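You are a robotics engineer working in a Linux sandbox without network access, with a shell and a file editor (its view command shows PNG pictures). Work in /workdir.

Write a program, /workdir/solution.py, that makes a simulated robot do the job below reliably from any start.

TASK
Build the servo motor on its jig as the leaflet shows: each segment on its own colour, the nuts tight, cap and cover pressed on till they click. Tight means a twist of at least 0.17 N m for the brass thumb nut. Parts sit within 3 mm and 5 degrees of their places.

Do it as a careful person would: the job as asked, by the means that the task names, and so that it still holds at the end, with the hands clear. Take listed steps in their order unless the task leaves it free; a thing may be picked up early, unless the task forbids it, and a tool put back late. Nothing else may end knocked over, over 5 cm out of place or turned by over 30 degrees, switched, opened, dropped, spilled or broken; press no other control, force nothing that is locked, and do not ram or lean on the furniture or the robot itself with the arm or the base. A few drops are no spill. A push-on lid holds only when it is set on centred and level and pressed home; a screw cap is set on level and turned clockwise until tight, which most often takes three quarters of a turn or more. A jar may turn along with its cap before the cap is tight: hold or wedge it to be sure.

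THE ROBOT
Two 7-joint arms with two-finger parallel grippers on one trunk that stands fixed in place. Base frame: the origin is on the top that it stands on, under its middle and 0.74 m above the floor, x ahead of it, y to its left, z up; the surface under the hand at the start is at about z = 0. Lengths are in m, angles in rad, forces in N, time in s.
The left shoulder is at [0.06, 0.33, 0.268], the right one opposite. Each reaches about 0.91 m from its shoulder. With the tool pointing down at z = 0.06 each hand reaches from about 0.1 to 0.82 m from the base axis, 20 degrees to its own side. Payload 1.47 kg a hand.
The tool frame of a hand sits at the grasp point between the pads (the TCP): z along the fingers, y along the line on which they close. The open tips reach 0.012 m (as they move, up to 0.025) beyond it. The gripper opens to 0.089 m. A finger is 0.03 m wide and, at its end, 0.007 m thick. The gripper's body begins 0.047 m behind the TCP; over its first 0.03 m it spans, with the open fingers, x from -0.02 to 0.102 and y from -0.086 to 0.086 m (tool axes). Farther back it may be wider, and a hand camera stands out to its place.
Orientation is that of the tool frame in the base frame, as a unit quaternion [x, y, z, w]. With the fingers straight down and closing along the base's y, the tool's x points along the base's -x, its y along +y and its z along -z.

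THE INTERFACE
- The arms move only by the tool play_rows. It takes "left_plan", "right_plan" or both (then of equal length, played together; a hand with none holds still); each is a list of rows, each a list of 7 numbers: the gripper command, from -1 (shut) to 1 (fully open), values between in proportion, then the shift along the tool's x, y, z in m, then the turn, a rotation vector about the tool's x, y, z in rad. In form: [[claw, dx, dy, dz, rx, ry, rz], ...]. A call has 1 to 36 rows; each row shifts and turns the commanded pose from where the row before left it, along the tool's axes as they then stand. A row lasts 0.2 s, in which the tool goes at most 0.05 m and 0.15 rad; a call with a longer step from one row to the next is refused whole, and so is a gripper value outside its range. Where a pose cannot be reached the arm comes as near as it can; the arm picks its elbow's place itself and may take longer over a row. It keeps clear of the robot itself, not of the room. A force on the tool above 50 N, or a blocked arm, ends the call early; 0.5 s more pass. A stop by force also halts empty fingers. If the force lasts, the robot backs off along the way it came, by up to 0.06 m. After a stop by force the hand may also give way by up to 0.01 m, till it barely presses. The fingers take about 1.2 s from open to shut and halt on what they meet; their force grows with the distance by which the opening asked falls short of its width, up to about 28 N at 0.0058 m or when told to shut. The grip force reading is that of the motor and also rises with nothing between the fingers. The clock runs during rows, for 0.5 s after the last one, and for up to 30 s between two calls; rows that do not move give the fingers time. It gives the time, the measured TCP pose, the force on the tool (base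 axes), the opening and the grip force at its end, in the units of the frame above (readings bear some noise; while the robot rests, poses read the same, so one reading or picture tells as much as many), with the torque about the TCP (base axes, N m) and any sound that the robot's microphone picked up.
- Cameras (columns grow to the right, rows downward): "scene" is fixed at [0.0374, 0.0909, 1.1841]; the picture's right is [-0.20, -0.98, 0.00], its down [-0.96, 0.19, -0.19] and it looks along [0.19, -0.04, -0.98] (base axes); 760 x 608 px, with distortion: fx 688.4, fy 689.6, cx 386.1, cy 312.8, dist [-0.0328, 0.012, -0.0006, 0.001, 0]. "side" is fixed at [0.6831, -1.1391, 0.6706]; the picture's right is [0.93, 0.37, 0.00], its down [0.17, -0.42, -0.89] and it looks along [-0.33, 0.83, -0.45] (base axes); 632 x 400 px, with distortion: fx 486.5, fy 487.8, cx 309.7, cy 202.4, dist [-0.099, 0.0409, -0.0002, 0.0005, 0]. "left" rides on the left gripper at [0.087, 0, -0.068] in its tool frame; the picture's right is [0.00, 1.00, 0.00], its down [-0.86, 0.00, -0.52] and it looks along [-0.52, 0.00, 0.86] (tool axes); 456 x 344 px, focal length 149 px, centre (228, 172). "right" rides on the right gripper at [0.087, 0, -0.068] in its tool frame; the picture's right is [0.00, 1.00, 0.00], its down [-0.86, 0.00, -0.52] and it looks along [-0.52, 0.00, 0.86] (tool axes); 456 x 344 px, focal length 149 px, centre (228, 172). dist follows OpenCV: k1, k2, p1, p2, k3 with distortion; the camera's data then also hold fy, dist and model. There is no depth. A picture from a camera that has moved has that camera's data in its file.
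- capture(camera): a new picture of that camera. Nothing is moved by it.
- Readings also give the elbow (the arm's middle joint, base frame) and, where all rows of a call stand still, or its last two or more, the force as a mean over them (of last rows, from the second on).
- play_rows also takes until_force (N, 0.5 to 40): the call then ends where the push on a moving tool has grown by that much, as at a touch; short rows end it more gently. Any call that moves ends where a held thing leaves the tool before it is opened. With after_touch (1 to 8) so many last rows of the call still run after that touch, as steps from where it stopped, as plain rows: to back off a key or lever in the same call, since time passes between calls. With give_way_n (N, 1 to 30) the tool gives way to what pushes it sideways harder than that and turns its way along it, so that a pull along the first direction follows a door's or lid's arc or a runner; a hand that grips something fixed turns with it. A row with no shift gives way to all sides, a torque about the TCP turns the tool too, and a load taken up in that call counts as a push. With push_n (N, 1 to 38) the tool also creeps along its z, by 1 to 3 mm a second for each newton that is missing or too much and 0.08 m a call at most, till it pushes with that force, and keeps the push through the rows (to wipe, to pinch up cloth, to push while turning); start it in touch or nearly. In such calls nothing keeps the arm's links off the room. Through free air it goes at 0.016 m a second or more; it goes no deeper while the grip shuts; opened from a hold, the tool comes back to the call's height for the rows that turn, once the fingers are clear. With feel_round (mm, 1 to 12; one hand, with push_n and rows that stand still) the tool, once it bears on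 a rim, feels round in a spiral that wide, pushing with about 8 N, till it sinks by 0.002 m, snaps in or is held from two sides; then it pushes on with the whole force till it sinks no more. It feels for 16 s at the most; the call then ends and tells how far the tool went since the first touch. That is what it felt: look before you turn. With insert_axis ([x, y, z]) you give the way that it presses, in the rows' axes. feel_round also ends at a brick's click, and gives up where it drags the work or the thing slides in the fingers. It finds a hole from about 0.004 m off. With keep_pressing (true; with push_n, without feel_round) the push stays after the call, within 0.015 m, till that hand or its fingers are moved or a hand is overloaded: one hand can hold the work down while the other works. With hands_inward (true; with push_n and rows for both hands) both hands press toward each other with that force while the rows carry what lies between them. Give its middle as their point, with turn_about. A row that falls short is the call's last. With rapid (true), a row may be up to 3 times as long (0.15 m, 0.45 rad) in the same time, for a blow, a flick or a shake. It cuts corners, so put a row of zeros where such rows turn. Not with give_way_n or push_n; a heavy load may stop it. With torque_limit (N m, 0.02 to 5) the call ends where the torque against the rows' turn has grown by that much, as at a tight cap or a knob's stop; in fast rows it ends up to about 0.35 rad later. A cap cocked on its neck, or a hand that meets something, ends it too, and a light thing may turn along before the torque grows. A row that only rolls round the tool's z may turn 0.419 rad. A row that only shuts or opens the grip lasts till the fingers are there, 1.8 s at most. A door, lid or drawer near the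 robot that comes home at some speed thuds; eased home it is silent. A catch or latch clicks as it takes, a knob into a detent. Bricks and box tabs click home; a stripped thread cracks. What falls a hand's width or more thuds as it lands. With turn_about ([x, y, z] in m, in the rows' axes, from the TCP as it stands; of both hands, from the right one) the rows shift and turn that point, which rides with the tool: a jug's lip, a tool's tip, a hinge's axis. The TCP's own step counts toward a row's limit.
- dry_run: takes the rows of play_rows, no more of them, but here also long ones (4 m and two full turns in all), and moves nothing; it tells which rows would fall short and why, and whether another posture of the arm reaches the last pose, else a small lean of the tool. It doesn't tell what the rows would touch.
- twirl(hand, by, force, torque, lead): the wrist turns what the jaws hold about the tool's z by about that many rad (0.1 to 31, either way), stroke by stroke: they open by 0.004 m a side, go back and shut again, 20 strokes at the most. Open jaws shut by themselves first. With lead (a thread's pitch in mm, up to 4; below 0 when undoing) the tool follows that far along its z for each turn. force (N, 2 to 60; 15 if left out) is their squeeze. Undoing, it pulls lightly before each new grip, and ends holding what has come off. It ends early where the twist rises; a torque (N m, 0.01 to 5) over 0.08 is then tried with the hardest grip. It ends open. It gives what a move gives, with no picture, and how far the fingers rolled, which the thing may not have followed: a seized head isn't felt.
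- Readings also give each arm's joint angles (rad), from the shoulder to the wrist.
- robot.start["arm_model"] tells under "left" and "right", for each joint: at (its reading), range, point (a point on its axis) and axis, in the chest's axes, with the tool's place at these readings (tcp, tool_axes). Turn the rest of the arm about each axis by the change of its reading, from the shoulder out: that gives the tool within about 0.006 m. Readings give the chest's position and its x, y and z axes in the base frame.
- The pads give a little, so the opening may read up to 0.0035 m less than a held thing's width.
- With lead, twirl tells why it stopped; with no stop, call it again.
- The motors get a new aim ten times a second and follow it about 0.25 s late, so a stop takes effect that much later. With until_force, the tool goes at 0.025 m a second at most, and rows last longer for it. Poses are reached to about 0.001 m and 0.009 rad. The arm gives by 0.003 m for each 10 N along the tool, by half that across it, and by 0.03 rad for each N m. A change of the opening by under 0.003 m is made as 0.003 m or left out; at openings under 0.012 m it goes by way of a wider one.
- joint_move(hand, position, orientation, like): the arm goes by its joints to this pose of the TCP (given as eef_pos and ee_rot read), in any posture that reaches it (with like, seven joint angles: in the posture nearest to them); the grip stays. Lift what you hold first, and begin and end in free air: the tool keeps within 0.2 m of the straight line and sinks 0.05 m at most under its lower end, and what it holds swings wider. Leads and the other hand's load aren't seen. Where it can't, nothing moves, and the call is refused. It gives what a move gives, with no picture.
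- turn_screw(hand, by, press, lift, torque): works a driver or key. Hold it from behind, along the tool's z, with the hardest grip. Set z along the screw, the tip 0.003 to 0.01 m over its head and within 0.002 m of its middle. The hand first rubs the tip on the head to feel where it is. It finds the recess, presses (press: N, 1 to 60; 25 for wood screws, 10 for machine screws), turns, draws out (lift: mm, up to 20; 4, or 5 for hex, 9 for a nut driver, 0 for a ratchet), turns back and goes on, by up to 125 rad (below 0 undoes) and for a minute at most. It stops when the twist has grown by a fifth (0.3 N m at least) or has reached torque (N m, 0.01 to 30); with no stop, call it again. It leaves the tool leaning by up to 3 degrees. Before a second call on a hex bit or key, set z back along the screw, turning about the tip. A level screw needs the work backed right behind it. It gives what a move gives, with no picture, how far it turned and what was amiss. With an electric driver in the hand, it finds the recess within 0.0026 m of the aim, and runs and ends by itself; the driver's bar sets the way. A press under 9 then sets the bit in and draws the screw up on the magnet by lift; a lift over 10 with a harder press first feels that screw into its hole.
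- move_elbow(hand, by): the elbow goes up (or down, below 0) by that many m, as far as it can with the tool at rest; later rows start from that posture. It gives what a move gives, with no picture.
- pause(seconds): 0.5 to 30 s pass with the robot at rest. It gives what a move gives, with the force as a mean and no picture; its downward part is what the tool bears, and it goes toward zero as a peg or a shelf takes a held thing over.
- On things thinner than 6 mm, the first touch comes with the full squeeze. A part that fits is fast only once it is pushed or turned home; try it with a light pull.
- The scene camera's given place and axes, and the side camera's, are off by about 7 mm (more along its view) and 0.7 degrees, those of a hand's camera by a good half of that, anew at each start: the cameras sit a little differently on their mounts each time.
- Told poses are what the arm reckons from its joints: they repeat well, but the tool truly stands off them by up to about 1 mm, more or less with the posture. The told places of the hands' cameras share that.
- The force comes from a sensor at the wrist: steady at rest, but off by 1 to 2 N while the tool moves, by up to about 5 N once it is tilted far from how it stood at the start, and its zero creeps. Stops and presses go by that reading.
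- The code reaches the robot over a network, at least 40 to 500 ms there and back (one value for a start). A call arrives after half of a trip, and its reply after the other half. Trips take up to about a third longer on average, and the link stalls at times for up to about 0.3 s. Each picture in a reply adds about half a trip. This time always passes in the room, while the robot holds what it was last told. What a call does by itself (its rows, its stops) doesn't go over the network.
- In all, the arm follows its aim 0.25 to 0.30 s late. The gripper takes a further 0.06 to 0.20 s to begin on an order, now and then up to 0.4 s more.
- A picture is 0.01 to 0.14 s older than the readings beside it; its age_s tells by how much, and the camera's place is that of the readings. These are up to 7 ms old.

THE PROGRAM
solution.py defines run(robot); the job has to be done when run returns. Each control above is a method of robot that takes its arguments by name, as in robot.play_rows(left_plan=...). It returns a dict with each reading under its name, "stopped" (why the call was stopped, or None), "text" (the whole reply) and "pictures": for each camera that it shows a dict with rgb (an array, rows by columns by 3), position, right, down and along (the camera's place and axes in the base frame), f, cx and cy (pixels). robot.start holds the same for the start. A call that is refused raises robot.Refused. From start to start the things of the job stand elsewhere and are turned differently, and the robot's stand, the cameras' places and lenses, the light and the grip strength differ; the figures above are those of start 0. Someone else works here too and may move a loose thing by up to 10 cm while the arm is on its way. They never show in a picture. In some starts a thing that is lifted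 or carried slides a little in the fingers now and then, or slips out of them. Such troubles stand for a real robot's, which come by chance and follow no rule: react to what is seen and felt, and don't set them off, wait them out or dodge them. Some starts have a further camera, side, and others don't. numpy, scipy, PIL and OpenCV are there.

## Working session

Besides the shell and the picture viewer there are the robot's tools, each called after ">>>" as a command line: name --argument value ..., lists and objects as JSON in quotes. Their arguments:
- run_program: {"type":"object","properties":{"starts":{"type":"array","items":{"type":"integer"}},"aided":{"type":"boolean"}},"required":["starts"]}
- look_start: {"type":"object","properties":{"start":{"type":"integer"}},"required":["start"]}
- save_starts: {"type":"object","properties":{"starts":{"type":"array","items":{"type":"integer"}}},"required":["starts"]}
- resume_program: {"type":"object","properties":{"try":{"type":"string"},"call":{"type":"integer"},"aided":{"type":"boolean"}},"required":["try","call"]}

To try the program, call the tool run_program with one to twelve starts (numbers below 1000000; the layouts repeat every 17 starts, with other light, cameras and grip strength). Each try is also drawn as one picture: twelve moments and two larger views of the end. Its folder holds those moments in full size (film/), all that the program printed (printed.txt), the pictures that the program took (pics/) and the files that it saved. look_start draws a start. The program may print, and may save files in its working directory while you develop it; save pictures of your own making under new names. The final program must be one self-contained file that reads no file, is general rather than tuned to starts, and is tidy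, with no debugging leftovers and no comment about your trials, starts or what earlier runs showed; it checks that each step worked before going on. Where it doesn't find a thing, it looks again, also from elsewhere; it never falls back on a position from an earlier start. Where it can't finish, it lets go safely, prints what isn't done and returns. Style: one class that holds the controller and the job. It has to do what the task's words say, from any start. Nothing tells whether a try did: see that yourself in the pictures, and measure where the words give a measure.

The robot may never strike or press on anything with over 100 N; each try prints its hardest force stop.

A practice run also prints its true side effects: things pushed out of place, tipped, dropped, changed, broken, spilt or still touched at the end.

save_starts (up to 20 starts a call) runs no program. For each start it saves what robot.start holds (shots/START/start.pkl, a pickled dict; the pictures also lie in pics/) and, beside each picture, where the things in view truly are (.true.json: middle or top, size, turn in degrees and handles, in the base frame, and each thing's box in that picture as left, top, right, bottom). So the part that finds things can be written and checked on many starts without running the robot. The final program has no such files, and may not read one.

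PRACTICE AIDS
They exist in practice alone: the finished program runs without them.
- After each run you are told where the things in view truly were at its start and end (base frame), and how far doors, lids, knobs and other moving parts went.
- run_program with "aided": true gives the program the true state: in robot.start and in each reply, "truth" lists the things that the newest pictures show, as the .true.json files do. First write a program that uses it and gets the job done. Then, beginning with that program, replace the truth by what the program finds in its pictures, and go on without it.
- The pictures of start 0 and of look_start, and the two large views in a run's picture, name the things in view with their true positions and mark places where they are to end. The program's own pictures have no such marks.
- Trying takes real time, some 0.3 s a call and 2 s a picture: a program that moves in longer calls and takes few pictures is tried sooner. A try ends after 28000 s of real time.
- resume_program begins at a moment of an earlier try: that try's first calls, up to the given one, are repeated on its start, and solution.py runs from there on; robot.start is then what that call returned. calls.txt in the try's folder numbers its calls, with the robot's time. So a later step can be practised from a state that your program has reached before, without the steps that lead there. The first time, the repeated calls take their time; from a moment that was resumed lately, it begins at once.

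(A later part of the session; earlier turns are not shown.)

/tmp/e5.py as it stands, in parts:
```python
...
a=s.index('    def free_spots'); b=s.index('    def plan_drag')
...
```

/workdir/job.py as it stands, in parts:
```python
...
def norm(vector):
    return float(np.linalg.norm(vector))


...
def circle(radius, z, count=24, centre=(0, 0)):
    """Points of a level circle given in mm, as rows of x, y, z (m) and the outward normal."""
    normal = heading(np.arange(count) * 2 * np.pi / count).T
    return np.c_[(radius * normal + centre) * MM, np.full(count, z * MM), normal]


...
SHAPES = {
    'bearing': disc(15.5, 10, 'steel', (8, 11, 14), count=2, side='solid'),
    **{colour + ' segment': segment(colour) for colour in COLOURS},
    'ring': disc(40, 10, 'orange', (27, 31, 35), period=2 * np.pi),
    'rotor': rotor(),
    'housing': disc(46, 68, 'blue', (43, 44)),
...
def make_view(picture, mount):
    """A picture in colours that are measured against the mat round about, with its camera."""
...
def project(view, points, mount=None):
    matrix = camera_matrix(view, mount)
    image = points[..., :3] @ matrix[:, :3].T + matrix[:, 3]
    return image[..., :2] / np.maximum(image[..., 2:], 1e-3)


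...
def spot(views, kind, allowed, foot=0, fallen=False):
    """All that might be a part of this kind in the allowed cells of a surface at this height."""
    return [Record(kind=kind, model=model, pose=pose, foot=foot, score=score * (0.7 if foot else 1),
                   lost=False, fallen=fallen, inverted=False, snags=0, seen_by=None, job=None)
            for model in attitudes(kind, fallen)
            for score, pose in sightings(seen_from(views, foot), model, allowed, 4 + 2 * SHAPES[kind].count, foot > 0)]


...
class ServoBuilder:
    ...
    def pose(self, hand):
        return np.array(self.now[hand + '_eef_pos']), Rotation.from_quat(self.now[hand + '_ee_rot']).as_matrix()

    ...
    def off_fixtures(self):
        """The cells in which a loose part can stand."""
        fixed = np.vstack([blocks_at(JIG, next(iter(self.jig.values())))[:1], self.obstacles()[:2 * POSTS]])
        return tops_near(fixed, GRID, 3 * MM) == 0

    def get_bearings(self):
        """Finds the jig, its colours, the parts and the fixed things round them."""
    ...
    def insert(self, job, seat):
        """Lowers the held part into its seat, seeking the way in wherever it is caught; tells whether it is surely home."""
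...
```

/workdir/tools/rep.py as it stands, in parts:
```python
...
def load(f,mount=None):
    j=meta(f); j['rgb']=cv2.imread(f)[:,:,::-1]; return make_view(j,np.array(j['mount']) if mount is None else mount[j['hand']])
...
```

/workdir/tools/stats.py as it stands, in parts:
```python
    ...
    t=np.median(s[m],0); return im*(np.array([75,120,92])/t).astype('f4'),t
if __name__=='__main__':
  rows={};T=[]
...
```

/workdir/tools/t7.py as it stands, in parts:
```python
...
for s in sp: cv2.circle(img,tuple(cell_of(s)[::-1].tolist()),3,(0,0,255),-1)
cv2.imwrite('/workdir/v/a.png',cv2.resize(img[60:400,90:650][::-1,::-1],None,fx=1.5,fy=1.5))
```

```bash
cd /workdir
cat runs/052_start5106/pics/797_right.json; echo; ls runs/052_start5106/pics | grep png | tr '\n' ' '; echo; awk '{print $1,$2,$4}' runs/052_start5106/calls.txt | grep -E 'capture|pause' | awk '$1>85{printf "%s@%d%s ",$1,$2,($3=="pause"?"P":"")}'; cat tools/dev.py
```

```text
{"position": [0.5405, -0.6213, 0.1726], "right": [-0.3165, -0.9485, 0.0039], "down": [-0.8125, 0.2732, 0.5148], "along": [-0.4894, 0.1598, -0.8573], "f": 149.2, "cx": 228.0, "cy": 172.0, "age_s": 0.035}
000_left.png 000_right.png 000_scene.png 000_side.png 011_left.png 013_left.png 017_left.png 019_left.png 023_left.png 025_left.png 028_left.png 030_left.png 037_right.png 040_right.png 043_right.png 047_right.png 049_right.png 052_right.png 055_right.png 057_right.png 061_right.png 065_right.png 067_right.png 071_right.png 073_right.png 083_left.png 086_left.png 089_left.png 092_left.png 096_left.png 103_left.png 115_left.png 119_left.png 122_left.png 125_left.png 127_left.png 129_left.png 133_left.png 164_left.png 185_left.png 205_left.png 225_left.png 245_left.png 265_left.png 318_right.png 321_right.png 324_right.png 326_right.png 328_right.png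 336_left.png 343_right.png 353_right.png 356_right.png 359_right.png 363_right.png 366_right.png 369_right.png 385_left.png 398_right.png 401_right.png 403_right.png 407_right.png 409_right.png 416_left.png 432_right.png 435_right.png 437_right.png 440_right.png 444_right.png 447_right.png 464_left.png 476_right.png 479_right.png 481_right.png 484_right.png 486_right.png 489_right.png 496_left.png 512_right.png 515_right.png 517_right.png 519_right.png 521_right.png 524_right.png 537_right.png 547_right.png 550_right.png 553_right.png 555_right.png 558_right.png 564_left.png 566_left.png 569_left.png 571_left.png 573_left.png 575_left.png 577_left.png 579_left.png 585_right.png 588_right.png 591_right.png 593_right.png 595_right.png 597_right.png 599_right.png 601_right.png 604_right.png 607_right.png 609_right.png 612_right.png 614_right.png 620_right.png 630_right.png 642_right.png 645_right.png 648_right.png 651_right.png 654_right.png 657_right.png 665_right.png 675_right.png 678_right.png 680_right.png 682_right.png 684_right.png 687_right.png 699_right.png 710_right.png 713_right.png 715_right.png 717_right.png 719_right.png 722_right.png 737_right.png 746_right.png 749_right.png 752_right.png 756_right.png 759_right.png 762_right.png 775_right.png 785_right.png 788_right.png 790_right.png 792_right.png 794_right.png 797_right.png 
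95@143 98@147 101@151 103@154 105@158 107@161 110@168 137@219 155@252 173@285 191@323 209@356 227@392 277@476 280@480 282@483 284@488 286@491 293@514 300@534 309@559 312@563 315@567 318@572 321@575 324@588 339@626 351@659 354@663 356@666 359@672 361@674 368@695 383@736 386@740 388@743 391@748 394@752 397@762 413@796 425@823 428@827 430@830 432@835 434@837 437@847 444@868 459@904 462@908 464@910 466@915 468@918 471@928 483@952 493@972 496@976 498@978 500@983 503@986 509@1001 511@1003 514@1005 516@1008 518@1011 520@1013 522@1015 524@1017 530@1028 532@1030 535@1033 537@1035 539@1036 541@1039 543@1041 545@1043 548@1046 551@1050 553@1052 556@1058 558@1061 563@1087 573@1115 584@1144 587@1147 590@1152 593@1158 596@1163 599@1171 607@1190 616@1213 619@1216 621@1219 623@1223 625@1226 628@1233 640@1263 650@1288 653@1291 655@1294 657@1298 659@1301 662@1308 669@1329P 676@1340 685@1364 688@1368 691@1371 695@1379 698@1383 701@1389 713@1419 723@1443 726@1446 728@1449 730@1453 732@1456 735@1463 """dev wrapper: logs calls and (aided) truth comparisons"""
import sys,time,json,pickle,traceback,re
sys.path[:0]=['/workdir','/workdir/tools']
import numpy as np, cv2, shutil
shutil.copy('/workdir/job.py','job_used.py')
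import job
from job import *
np.set_printoptions(precision=1,suppress=True,linewidth=220)
LIMIT=5200; T0=time.time(); LOG=open('log.txt','w',buffering=1); OUT=[]
def log(*a): print(*a,file=LOG)
def say(*a): log('##',*a); OUT.append(' '.join(map(str,a)))
job.print=say
NAME={'bearing':'bearing','yellow':'yellow segment','green':'green segment','red stator':'red segment','bus ring':'ring','housing':'housing','rotor':'rotor','shield':'shield','seal':'seal','spacer':'spacer','pulley':'pulley','nut':'nut','cover':'cover','cap':'cap'}
def kind(n): return next((v for k,v in NAME.items() if k in n),n)
def tpose(t):
    k=kind(t['name']); c=np.array(t['centre'][:2]); y=t['yaw']*DEG
    if k=='shield': y+=np.pi/2; c=c-0.0087*heading(y)
    if k=='cover': y+=np.pi/2
    return np.r_[c,y]
class Proxy:
    def __init__(s,r): s.r=r; s.start=r.start; s.Refused=r.Refused; s.n=0; s.truth=[]
    def __getattr__(s,name):
        f=getattr(s.r,name)
        def g(**k):
            s.n+=1
            if time.time()-T0>LIMIT: raise TimeoutError('dev limit')
            try: o=f(**k)
            except s.r.Refused as e: log(s.n,name,'REFUSED',e,{a:np.round(b,3).tolist() if a!='hand' else b for a,b in k.items() if 'plan' not in a}); raise
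            if name=='capture':
                t=o.get('truth',[]); s.truth=t['things'] if isinstance(t,dict) else t; s.pic=o['pictures']; log(s.n,'capture',k['camera']); return o
            if name=='dry_run': log(s.n,name,o['text']); return o
            h=k.get('hand') or ('left' if 'left_plan' in k else 'right')
            R=Rotation.from_quat(o[h+'_ee_rot']).as_matrix()
            ex=[l for l in o['text'].split('\n') if not l.startswith(('left_','right_','chest','t:','stops so','stopped','left joints','right joints','head pan'))]
            log(s.n,f"t={o['t']:.0f}",name[:5],h[0],np.array(o[h+'_eef_pos'])*1000,f"y={yaw_of(R)/DEG:.0f} w={o[h+'_grip_width']*1000:.1f} F={o[h+'_wrist_force']}",
                {a:b for a,b in k.items() if a in('until_force','push_n','feel_round','by','torque')} or '',np.round(o[h+'_joint angles'],1).tolist() if name=='joint_move' else '',f'[{time.time()-T0:.0f}]',re.sub(r'; the commanded.*|stopped in | \((left|right) hand\)','',o['stopped'] or '').replace('the force on the tool changed by as much as was asked','TOUCH'),*ex)
            return o
        return g
class Dev(ServoBuilder):
    peek=True; n=0
    def true(s,k,near,hand=None,name=None):
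        if hand:
            p=s.robot.capture(camera=hand)['pictures'][hand]
            if name: s.save(p,name,hand)
        c=[t for t in s.robot.truth if kind(t['name'])==k and (k!='nut' or name=='slip' or norm(np.array(t['centre'][:2])-near[:2])<.03)]
        return min(c,key=lambda t:norm(np.array(t['centre'][:len(near)])-near)) if c else None
    def save(s,p,name,hand):
        name=f'{s.robot.n:04d}_{name}'.replace(' ','_'); cv2.imwrite(name+'.png',p['rgb'][:,:,::-1])
        P,R=s.pose(hand); j={k:(x.tolist() if hasattr(x,'tolist') else x) for k,x in p.items() if k!='rgb'}|dict(tcp=P.tolist(),axes=R.tolist(),mount=s.mounts[hand].tolist(),hand=hand,truth=s.robot.truth,width=s.width(hand),jig=s.jig[hand].tolist() if hand in s.jig else None)
        if s.held: j|=dict(kind=s.held.part.kind,gp=s.held.grip.position.tolist(),ga=s.held.grip.axes.tolist())
        json.dump(j,open(name+'.json','w'))
    def look(s,hand):
        v=super().look(hand); s.save(s.robot.pic[hand],'look',hand); s.lastlook=s.robot.n; return v
    def get_bearings(s):
        super().get_bearings()
        log('## jig',{h:(j*[1000,1000,1/DEG]) for h,j in s.jig.items()},{h:m*1000 for h,m in s.mounts.items()},s.colours,len(s.loose),'parts')
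    def inspect(s,hand,part,yaw):
        p0=part.pose.copy()
        try: super().inspect(hand,part,yaw)
        finally:
            t=s.true(part.kind,part.pose[:2]); ly=part.model is not SHAPES[part.kind]
            if part.fallen or ly: log('## fallen',part.kind,'call',s.lastlook,'lying' if ly else 'inverted' if part.inverted else 'upright',part.pose*[1000,1000,1/DEG],'foot',round(part.foot*1000),'LOST'*bool(part.lost),'true',t and (np.array(t['centre'])*1000,t['tilt'],t['yaw']))
            elif t: log('## inspect',part.kind,hand,'shift',(part.pose-p0)[:2]*1000,'err',(part.pose-tpose(t))[:2]*1000,round(wrap(part.pose[2]-tpose(t)[2])/DEG,1) if SHAPES[part.kind].period else '',t['tilt'])
    def take_stock(s,views,region,least):
        lost={p.kind for p in s.loose if p.lost}; t=time.time(); super().take_stock(views,region,least)
        if lost: log('## stock',len(views),[(p.kind,'L'*(p.model is not SHAPES[p.kind]),(p.pose[:2]*1000).round().tolist(),round(p.foot*1000),round(p.score,2),'LOST'*bool(p.lost)) for p in s.loose if p.kind in lost],round(time.time()-t))
    def drag(s,way):
        say('drag',way.part.kind,way.hand,round(way.cost,1)); log('##   from',way.part.pose[:2]*1000,'to',way.seat[:2]*1000); super().drag(way)
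    def hemmed_in(s,hand,yaw):
        r=super().hemmed_in(hand,yaw); log('## hemmed',r); return r
    def tip(s,way):
        log('## tip',way.part.kind,way.hand,round(way.cost,1),s.now[way.hand+'_joint angles']); super().tip(way); log('   joints',s.now[way.hand+'_joint angles'])
    def inhand(s,tag):
        h=s.held.hand; P,R=s.pose(h); k=s.held.part.kind; g=s.held.grip
        c=P+R@((np.array([0,0,SHAPES[k].top/2])-g.position)@g.axes)
        t=s.true(k,c,h,tag+'_'+k)
        if t and s.held.part.model is SHAPES[k] and abs(g.axes[2,2])>.85:
            e=(np.r_[tpose(t)[:2],t['centre'][2]]-c)@R*1000; log('##',tag,k,'inhand err',e,'tilt',t['tilt'])
            if norm(e)>2.2 or t['tilt']>2: OUT.append(f"[{tag} {k} {e} tilt {t['tilt']}]")
    def take(s,way):
        log('## take',way.part.kind,way.hand,'cost',round(way.cost,1),'gripcost',round(way.grip.cost,1),'seat',way.seat*[1000,1000,1/DEG])
        super().take(way)
        s.t_take=s.now['t']
        if s.peek and not way.part.fallen: s.inhand('grasp')
    def come_down(s,hand,position,axes,*a,**k):
        r=super().come_down(hand,position,axes,*a,**k)
        if s.peek and s.held and position[2]-s.held.grip.position[2]>.03: s.inhand('over')
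        return r
    def note(s,hand,reply,aim=None):
        held=s.held
        try: return super().note(hand,reply,aim)
        except RuntimeError:
            P=s.pose(hand)[0]; say(f"SLIP {held.part.kind} after {s.now['t']-getattr(s,'t_take',0):.0f}s foot {(P[2]-held.grip.position[2])*1000:.0f} d_jig {norm(P[:2]-s.jig[hand][:2])*1000:.0f}")
            if s.peek:
                t=s.true(held.part.kind,P[:2],hand,'slip')
                if t: say('->',(np.array(t['centre'])-np.r_[P[:2],0])*1000,'tilt',t['tilt'])
            raise
    def put_down(s,seat):
        OUT.append(f'[put down {s.held.part.kind}]'); super().put_down(seat)
    def fit(s,j):
        log('## ==== STEP',j.kind,'call',s.robot.n); 
        try: pickle.dump({k:v for k,v in s.__dict__.items() if k not in('robot','room','now') and not callable(v)},open(f'state_{s.robot.n:04d}.pkl','wb'))
        except Exception as e: log('nopickle',e)
        super().fit(j)
        if s.peek:
            p=s.built[-1]; t=s.true(p.kind,np.r_[p.pose[:2],p.foot],s.active,'done_'+p.kind)
            if t:
                e=(tpose(t)-p.pose)[:2]*1000; dz=(t['foot_top_z'][0]-j.foot)*1000; log('## done',j.kind,e,'dz',round(dz),'tilt',t['tilt'])
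                if norm(e)>2.5 or abs(dz)>1.5 or t['tilt']>2: OUT.append(f"[done {j.kind} {e} dz {dz:.0f} tilt {t['tilt']}]")
    def map_room(s,heights):
        super().map_room(heights); np.save('heights.npy',heights.astype('f2'))
def main(robot,body=lambda b:b.run(),peek=True):
    t=time.time(); b=Dev(Proxy(robot)); b.peek=peek and 'truth' in robot.start
    try: body(b)
    except Exception: log(traceback.format_exc()); OUT.append('EXC '+traceback.format_exc()[-260:])
    OUT[:]=[o for o in OUT if not o.startswith(('caught','felt')) and 'slipped out' not in o]
    print(' | '.join(OUT)[-700:]); print('built',len(b.built),'calls',b.robot.n,'sim',b.now['t'],'real',round(time.time()-t))
def restore(b,d,n):
    st=pickle.load(open(f'/workdir/runs/{d}/state_{n:04d}.pkl','rb')); b.__dict__.update(st); b.map_room(np.load(f'/workdir/runs/{d}/heights.npy').astype('f4')); b.robot.n=n

def job_for(b,kind):
    if kind.endswith('segment'): return b.segment_step(b.colours.index(kind.split()[0]),[])
    return next(j for j in [FIRST_BEARING]+UP_TO_NUTS+AFTER_NUTS if j.kind==kind)
def cycle(b,j,tips=9):
    """the program's own loop, stopped when the part is ready for the jig or after so many tips"""
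    for _ in range(9):
        way=b.checked_way(j)
        if norm(way.seat[:2]-b.seat_pose(way.hand,j,0)[:2])<MM: return way
        if not way.grip.width: b.drag(way); continue
        b.take(way)
        if way.grip.then: b.tip(way); tips-=1
        b.put_down(way.seat); b.rise(way.hand)
        if not tips: return way

def flip(b,kind):
    """really turns a part upside down by two tips"""
    j=job_for(b,kind); p=b.best_way([q for q in b.loose if q.kind==kind and not q.fallen],j).part
    p.fallen=p.inverted=True; p.seen_by=None; old=job.shows_underside; job.shows_underside=lambda v,q:q.model is SHAPES[q.kind]; keep=[q for q in b.loose if q.kind==kind and q is not p]
    for q in keep: q.fallen=False
    try:
        b.do(cycle,b,j,1); job.shows_underside=old; p=next(q for q in b.loose if q.kind==kind and q.fallen)
        def ins(hand,part,yaw):
            Dev.inspect(b,hand,part,yaw)
            if kind=='nut' and part.model is not SHAPES[kind]: part.pose[2]+=np.pi
        b.inspect=ins; b.do(cycle,b,j,1)
    finally: job.shows_underside=old; b.__dict__.pop('inspect',None)
    return j
```

```bash
cd /workdir && cat > tools/un.py <<'E'
"""sheet of an unaided run's own pictures round a point: un.py RUN x y z r first last [size] [maxheight]"""
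import sys; sys.path[:0]=['/workdir','/workdir/tools']
from job import *
import glob,json
def uload(f,mount=np.zeros(6)):
    j=json.load(open(f[:-3]+'json')); j['rgb']=cv2.imread(f)[:,:,::-1]; return make_view(j,mount)
def pics(d,a=1,b=99999): return [f for f in sorted(glob.glob(f'/workdir/runs/{d}/pics/*.png'),key=lambda f:int(f.split('/')[-1].split('_')[0])) if a<=int(f.split('/')[-1].split('_')[0])<=b]
def ucrop(f,xyz,r,size=200):
    v=uload(f); px=project(v,np.array([xyz]))[0]; h=min(250,int(r*v.f/max(.03,(np.array(xyz)-v.position)@v.axes[2]))+1)
    im=cv2.copyMakeBorder(cv2.imread(f),400,400,400,400,0); x,y=(np.clip(px,-100,[550,440])+400).astype(int)
    im=cv2.resize(im[y-h:y+h,x-h:x+h],(size,size),interpolation=cv2.INTER_CUBIC); cv2.putText(im,f.split('/')[-1][:-4],(2,12),0,.4,(255,255,0),1); return im
def sheet(ims,cols,out='/workdir/v/a.png'):
    ims=ims+[0*ims[0]]*(-len(ims)%cols); cv2.imwrite(out,np.vstack([np.hstack(ims[i:i+cols]) for i in range(0,len(ims),cols)]))
if __name__=='__main__':
    d=sys.argv[1]; x,y,z,r=map(float,sys.argv[2:6]); a,b=map(int,sys.argv[6:8]); size=int(sys.argv[8]) if len(sys.argv)>8 else 200; mh=float(sys.argv[9]) if len(sys.argv)>9 else 9
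    fs=[f for f in pics(d,a,b) if np.linalg.norm(np.array(json.load(open(f[:-3]+'json'))['position'])-(x,y,z))<mh]
    sheet([ucrop(f,(x,y,z),r,size) for f in fs],max(1,1280//size)); print(len(fs))
E
python3 tools/un.py 052_start5106 .345 -.13 .02 .1 260 800 210 .29; sed -n 225,280p runs/052_start5106/calls.txt | awk '{printf "%s@%d:%s ",$1,$2,substr($4,1,4)}'
```

```text
44
225@391:join 226@392:play 227@392:capt 228@394:play 229@395:play 230@397:join 231@398:play 232@400:play 233@402:play 234@403:play 235@404:play 236@413:play 237@416:play 238@417:play 239@418:play 240@421:play 241@423:play 242@424:play 243@426:play 244@427:play 245@428:play 246@429:play 247@431:play 248@431:play 249@432:play 250@434:play 251@435:play 252@436:play 253@437:play 254@438:play 255@439:play 256@441:play 257@442:play 258@444:play 259@445:play 260@446:play 261@447:play 262@449:play 263@450:play 264@451:play 265@453:join 266@455:play 267@458:play 268@460:play 269@461:play 270@463:play 271@465:play 272@467:join 273@470:join 274@472:join 275@475:join 276@476:play 277@476:capt 278@478:join 279@480:play 280@480:capt 
```

View /workdir/v/a.png

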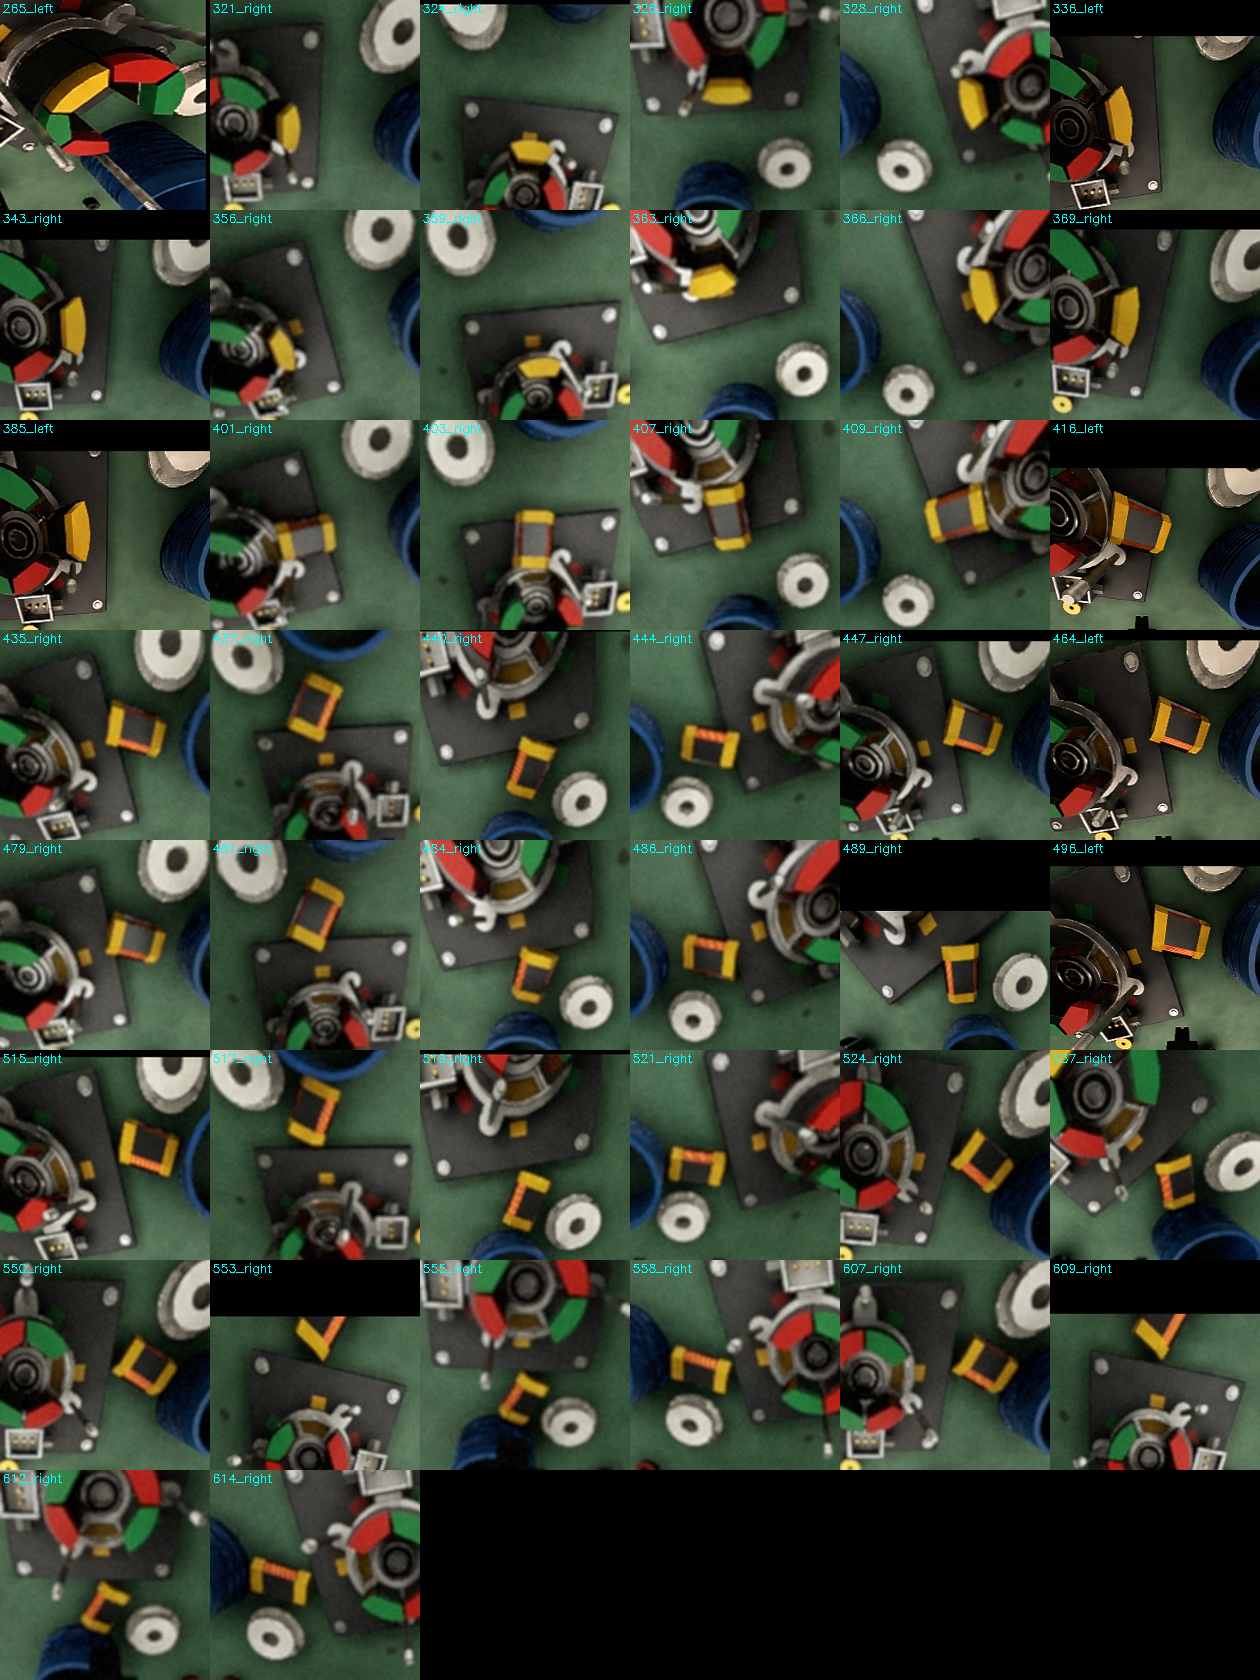

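```bash
cd /workdir && python3 - <<'E'
import sys; sys.path.insert(0,'tools')
from un import *
for d,a in (('052_start5106',470),('052_start5111',560),('052_start5113',240)):
    print(d)
    out=[]
    for f in pics(d,a):
        j=json.load(open(f[:-3]+'json')); p=np.array(j['position']); 
        out.append(f"{f.split('/')[-1][:5]}({p[0]*1000:.0f},{p[1]*1000:.0f},{p[2]*1000:.0f})")
    print(' '.join(o for o in out if int(o.split(',')[-1][:-1])<235))
E
```

```text
052_start5106
489_r(342,-162,180) 496_l(346,-157,157) 537_r(331,-56,219) 620_r(421,-640,128) 630_r(584,-628,229) 657_r(539,-608,172) 665_r(538,-612,172) 687_r(533,-611,172) 699_r(539,-608,172) 722_r(532,-694,172) 737_r(541,-700,192) 762_r(539,-624,172) 775_r(543,-626,173) 797_r(540,-621,173)
052_start5111
570_r(216,-186,136) 608_r(324,-334,112) 677_r(580,-731,185) 687_r(585,-726,202) 716_r(571,-725,185) 726_r(570,-721,201) 753_r(545,-710,146) 764_r(546,-709,145) 788_r(546,-711,146) 798_r(549,-712,146) 823_r(547,-714,145) 832_r(551,-712,165) 857_r(548,-715,145) 867_r(550,-714,164) 893_r(550,-715,145) 902_r(551,-710,145) 926_r(552,-717,145) 936_r(556,-717,164) 961_r(554,-719,164) 970_r(556,-718,165) 996_r(539,-705,146) 1005_(542,-702,145) 1030_(539,-707,145)
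052_start5113
270_l(440,-138,174) 302_r(448,-38,140) 318_r(306,16,172) 458_r(422,-831,128) 483_r(425,-814,128) 518_r(428,-798,128) 528_r(424,-778,128) 554_r(428,-819,128)
```

View /workdir/runs/052_start5111/film.png

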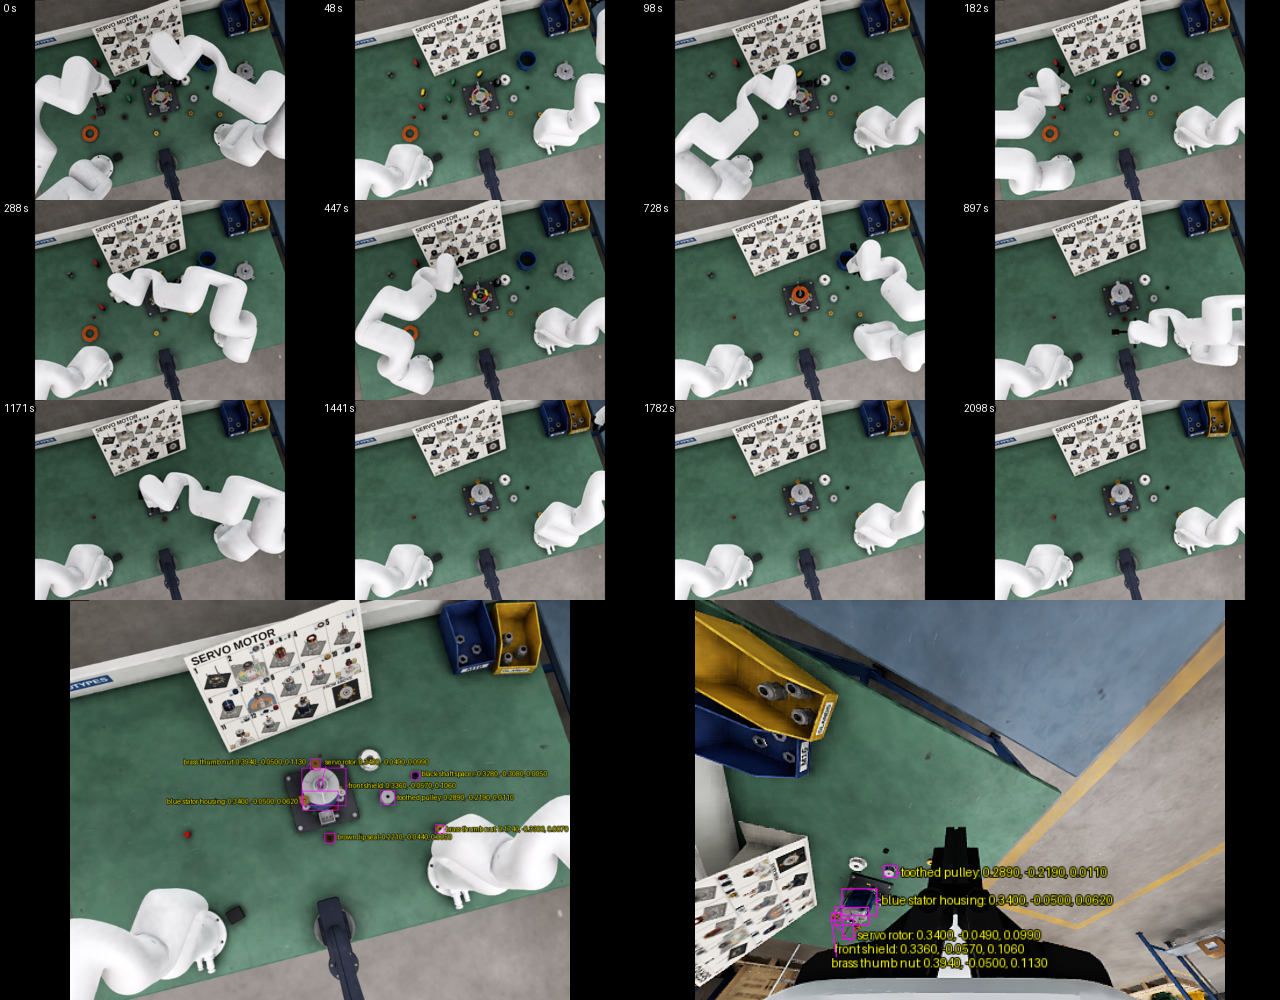

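View /workdir/runs/052_start5113/film.png

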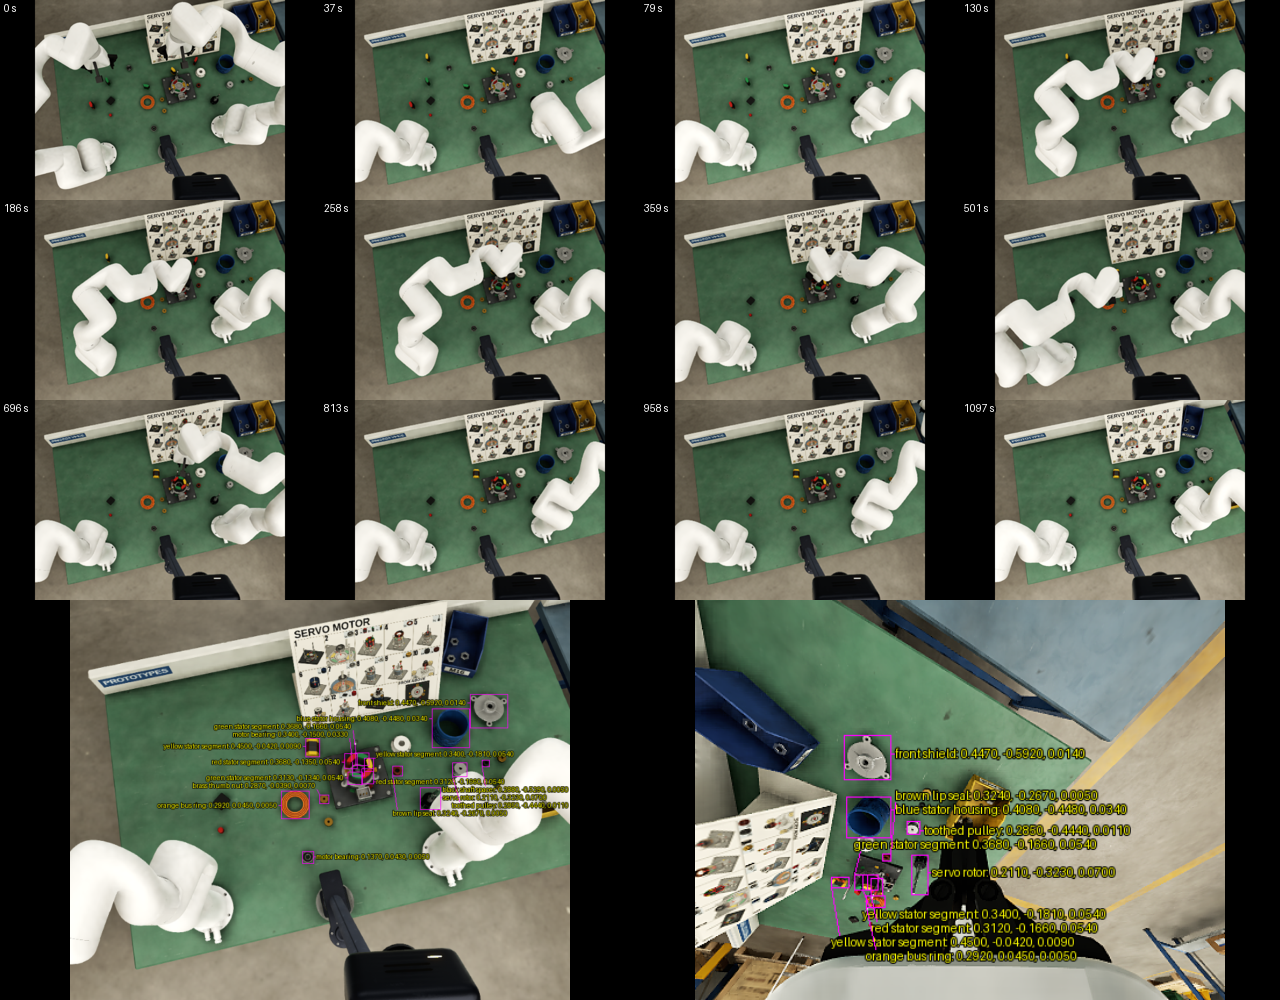

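```bash
cd /workdir && cat >> tools/un.py <<'E'
import pickle,time
np.set_printoptions(precision=1,suppress=True,linewidth=200)
def hand_of(f): return f.split('_')[-1][:-4]
def ubuilder(d,cls=ServoBuilder):
    """state after get_bearings, redone on a run's own pictures"""
    fs=pics(d); n=int(d.split('start')[1])%17
    b=cls(Record(start=pickle.load(open(f'/workdir/shots/{n}/start.pkl','rb')),Refused=KeyError))
    q=list(fs); b.used=[]
    def nxt(): f=q.pop(0); v=uload(f,b.mounts[hand_of(f)]); b.used.append(v); return v
    def vr(hand,xy,st,back=0):
        out=[]
        while len(out)<5 and hand_of(q[0])==hand and norm(np.array(json.load(open(q[0][:-3]+'json'))['position'][:2])-xy)<.16: out.append(nxt())
        return out
    b.move=lambda *a:True; b.park=lambda h:0; b.survey=lambda:[nxt() for _ in range(16)]; b.views_round=vr
    b.get_bearings(); return b
def V(b,d,a,c=None): return [uload(f,b.mounts[hand_of(f)]) for f in pics(d,a,c or a)]
def show(ps): return [(p.kind+'L'*(p.model is not SHAPES[p.kind]),*(p.pose[:2]*1000).round().astype(int).tolist(),round(p.foot*1000),round(p.score,2)) for p in ps]
E
python3 - <<'E'
import sys; sys.path.insert(0,'tools')
from un import *
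for d in ('052_start5111','052_start5113','052_start5106'):
    b=ubuilder(d); print(d,len(b.used),show(b.loose))
    if d.endswith('5111'):
        print(show(spot(b.used,'nut',b.off_fixtures())))
E
python3 tools/un.py 052_start5111 .174 -.33 .007 .05 1 100 160
```

```text
052_start5111 26 [('spacer', 330, -308, 0, 0.9), ('cap', 320, 312, 0, 0.81), ('bearing', 576, 392, 0, 0.77), ('nut', 217, -186, 0, 0.76), ('seal', 222, -45, 0, 0.75), ('housing', 467, -336, 0, 0.75), ('pulley', 288, -221, 0, 0.75), ('yellow segment', 428, 234, 0, 0.74), ('bearing', 279, 156, 0, 0.73), ('nut', 173, -334, 0, 0.72), ('red segment', 354, 258, 0, 0.71), ('green segment', 365, 113, 0, 0.69), ('shield', 364, -529, 0, 0.68), ('red segment', 594, 237, 0, 0.66), ('green segment', 446, 70, 0, 0.63), ('nut', 159, 15, 0, 0.62), ('yellow segment', 456, -74, 0, 0.56), ('cover', 88, 237, 0, 0.56), ('ring', 243, 349, 0, 0.54), ('stand', 399, -203, 0, 0.38), ('rotor', 390, -153, 0, 0.19)]
[('nut', 217, -186, 0, 0.76), ('nut', 173, -334, 0, 0.72), ('nut', 159, 15, 0, 0.62), ('nut', 436, 229, 0, 0.32), ('nut', 585, -724, 0, 0.25), ('nut', 582, -632, 0, 0.24), ('nut', 469, -82, 0, 0.23), ('nut', 265, 371, 0, 0.19), ('nut', 580, -692, 0, 0.14), ('nut', 580, -661, 0, 0.13)]
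052_start5113 26 [('seal', 324, -266, 0, 0.89), ('cap', 266, 266, 0, 0.81), ('cover', 349, 249, 0, 0.79), ('pulley', 283, -443, 0, 0.78), ('bearing', 526, 108, 0, 0.76), ('green segment', 460, 244, 0, 0.75), ('housing', 409, -448, 0, 0.75), ('nut', 291, -578, 0, 0.73), ('red segment', 470, -287, 0, 0.7), ('green segment', 379, 34, 0, 0.7), ('red segment', 338, 352, 0, 0.69), ('yellow segment', 606, 218, 0, 0.68), ('bearing', 136, 46, 0, 0.67), ('shield', 455, -594, 0, 0.67), ('ring', 292, 46, 0, 0.64), ('nut', 287, -38, 0, 0.64), ('spacer', 290, -529, 0, 0.61), ('yellow segment', 441, -139, 0, 0.56), ('stand', 398, -299, 0, 0.56), ('nut', 219, -35, 0, 0.53), ('rotor', 212, -321, 0, 0.41)]
052_start5106 26 [('seal', 458, -287, 0, 0.81), ('pulley', 395, -421, 0, 0.79), ('cap', 120, 107, 0, 0.78), ('cover', 322, 384, 0, 0.75), ('shield', 145, -469, 0, 0.75), ('bearing', 175, 358, 0, 0.71), ('nut', 267, -463, 0, 0.71), ('spacer', 227, -318, 0, 0.7), ('bearing', 539, 486, 0, 0.68), ('yellow segment', 341, 107, 0, 0.65), ('yellow segment', 498, 396, 0, 0.64), ('red segment', 414, 169, 0, 0.64), ('housing', 316, -243, 0, 0.63), ('green segment', 308, 204, 0, 0.6), ('nut', 106, -168, 0, 0.59), ('ring', 572, 276, 0, 0.57), ('red segment', 229, 72, 0, 0.54), ('green segment', 428, -120, 0, 0.49), ('nut', 229, -31, 0, 0.44), ('stand', 401, -196, 0, 0.43), ('rotor', 168, -152, 0, 0.34)]
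27
```

View /workdir/v/a.png

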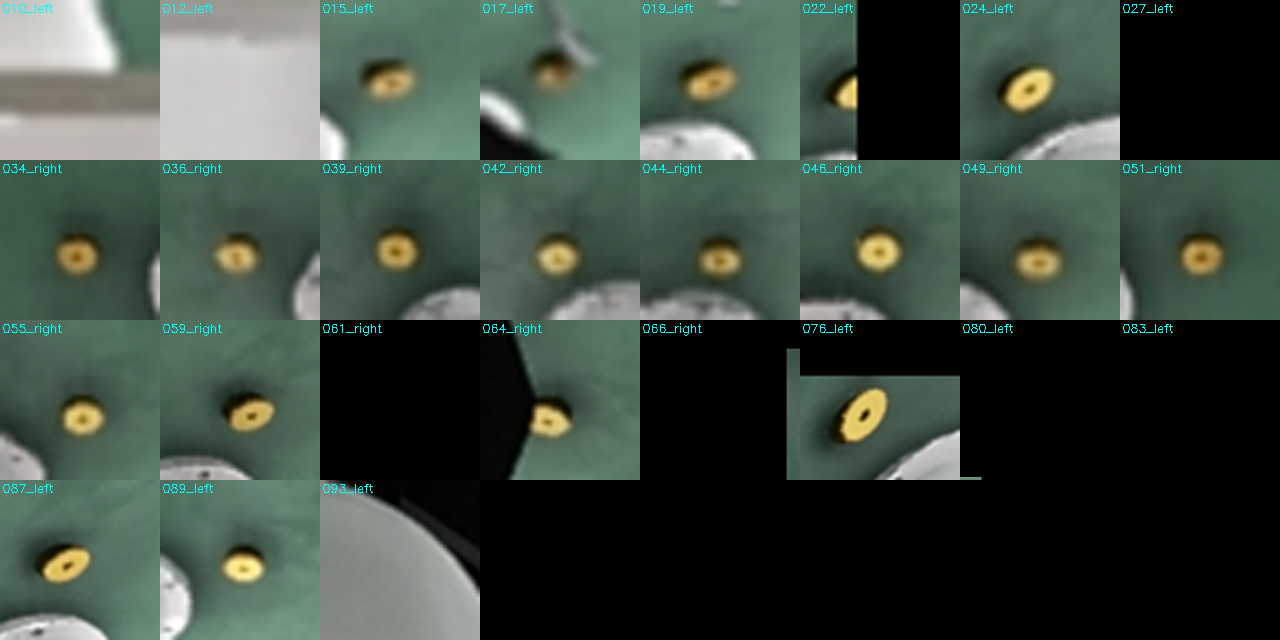

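```bash
cd /workdir && python3 - <<'E'
import sys; sys.path.insert(0,'tools')
from un import *
def full(d,n,xyz):
    f=pics(d,n,n)[0]; v=uload(f); im=cv2.imread(f); p=project(v,np.array([xyz]))[0]; cv2.circle(im,tuple(p.astype(int)),30,(255,0,255),1); cv2.putText(im,f.split('/')[-1],(2,12),0,.4,(255,255,0),1); return im
sheet([full('052_start5111',608,(.174,-.33,.007)),full('052_start5113',302,(.45,-.042,.01)),full('052_start5113',318,(.45,-.042,.01)),
 full('052_start5106',537,(.346,-.169,.01)),full('052_start5111',677,(.58,-.73,.01)),full('052_start5113',458,(.42,-.83,.01))],3)
print([f.split('/')[-1][:5] for f in pics('052_start5113',262,460)])
print([f.split('/')[-1][:5] for f in pics('052_start5111',600,680)])
E
```

```text
['270_l', '288_r', '291_r', '293_r', '296_r', '298_r', '302_r', '305_r', '308_r', '310_r', '312_r', '314_r', '318_r', '325_l', '328_l', '330_l', '333_l', '335_l', '338_l', '354_r', '362_l', '376_r', '379_r', '381_r', '384_r', '386_r', '393_l', '395_l', '397_l', '399_l', '402_l', '404_l', '406_l', '408_l', '414_r', '416_r', '420_r', '422_r', '424_r', '426_r', '428_r', '431_r', '434_r', '437_r', '439_r', '441_r', '443_r', '448_r', '458_r']
['608_r', '613_l', '616_l', '618_l', '620_l', '622_l', '625_l', '628_l', '631_l', '637_r', '640_r', '642_r', '644_r', '646_r', '649_r', '651_r', '653_r', '657_r', '660_r', '664_r', '668_r', '672_r', '677_r']
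```

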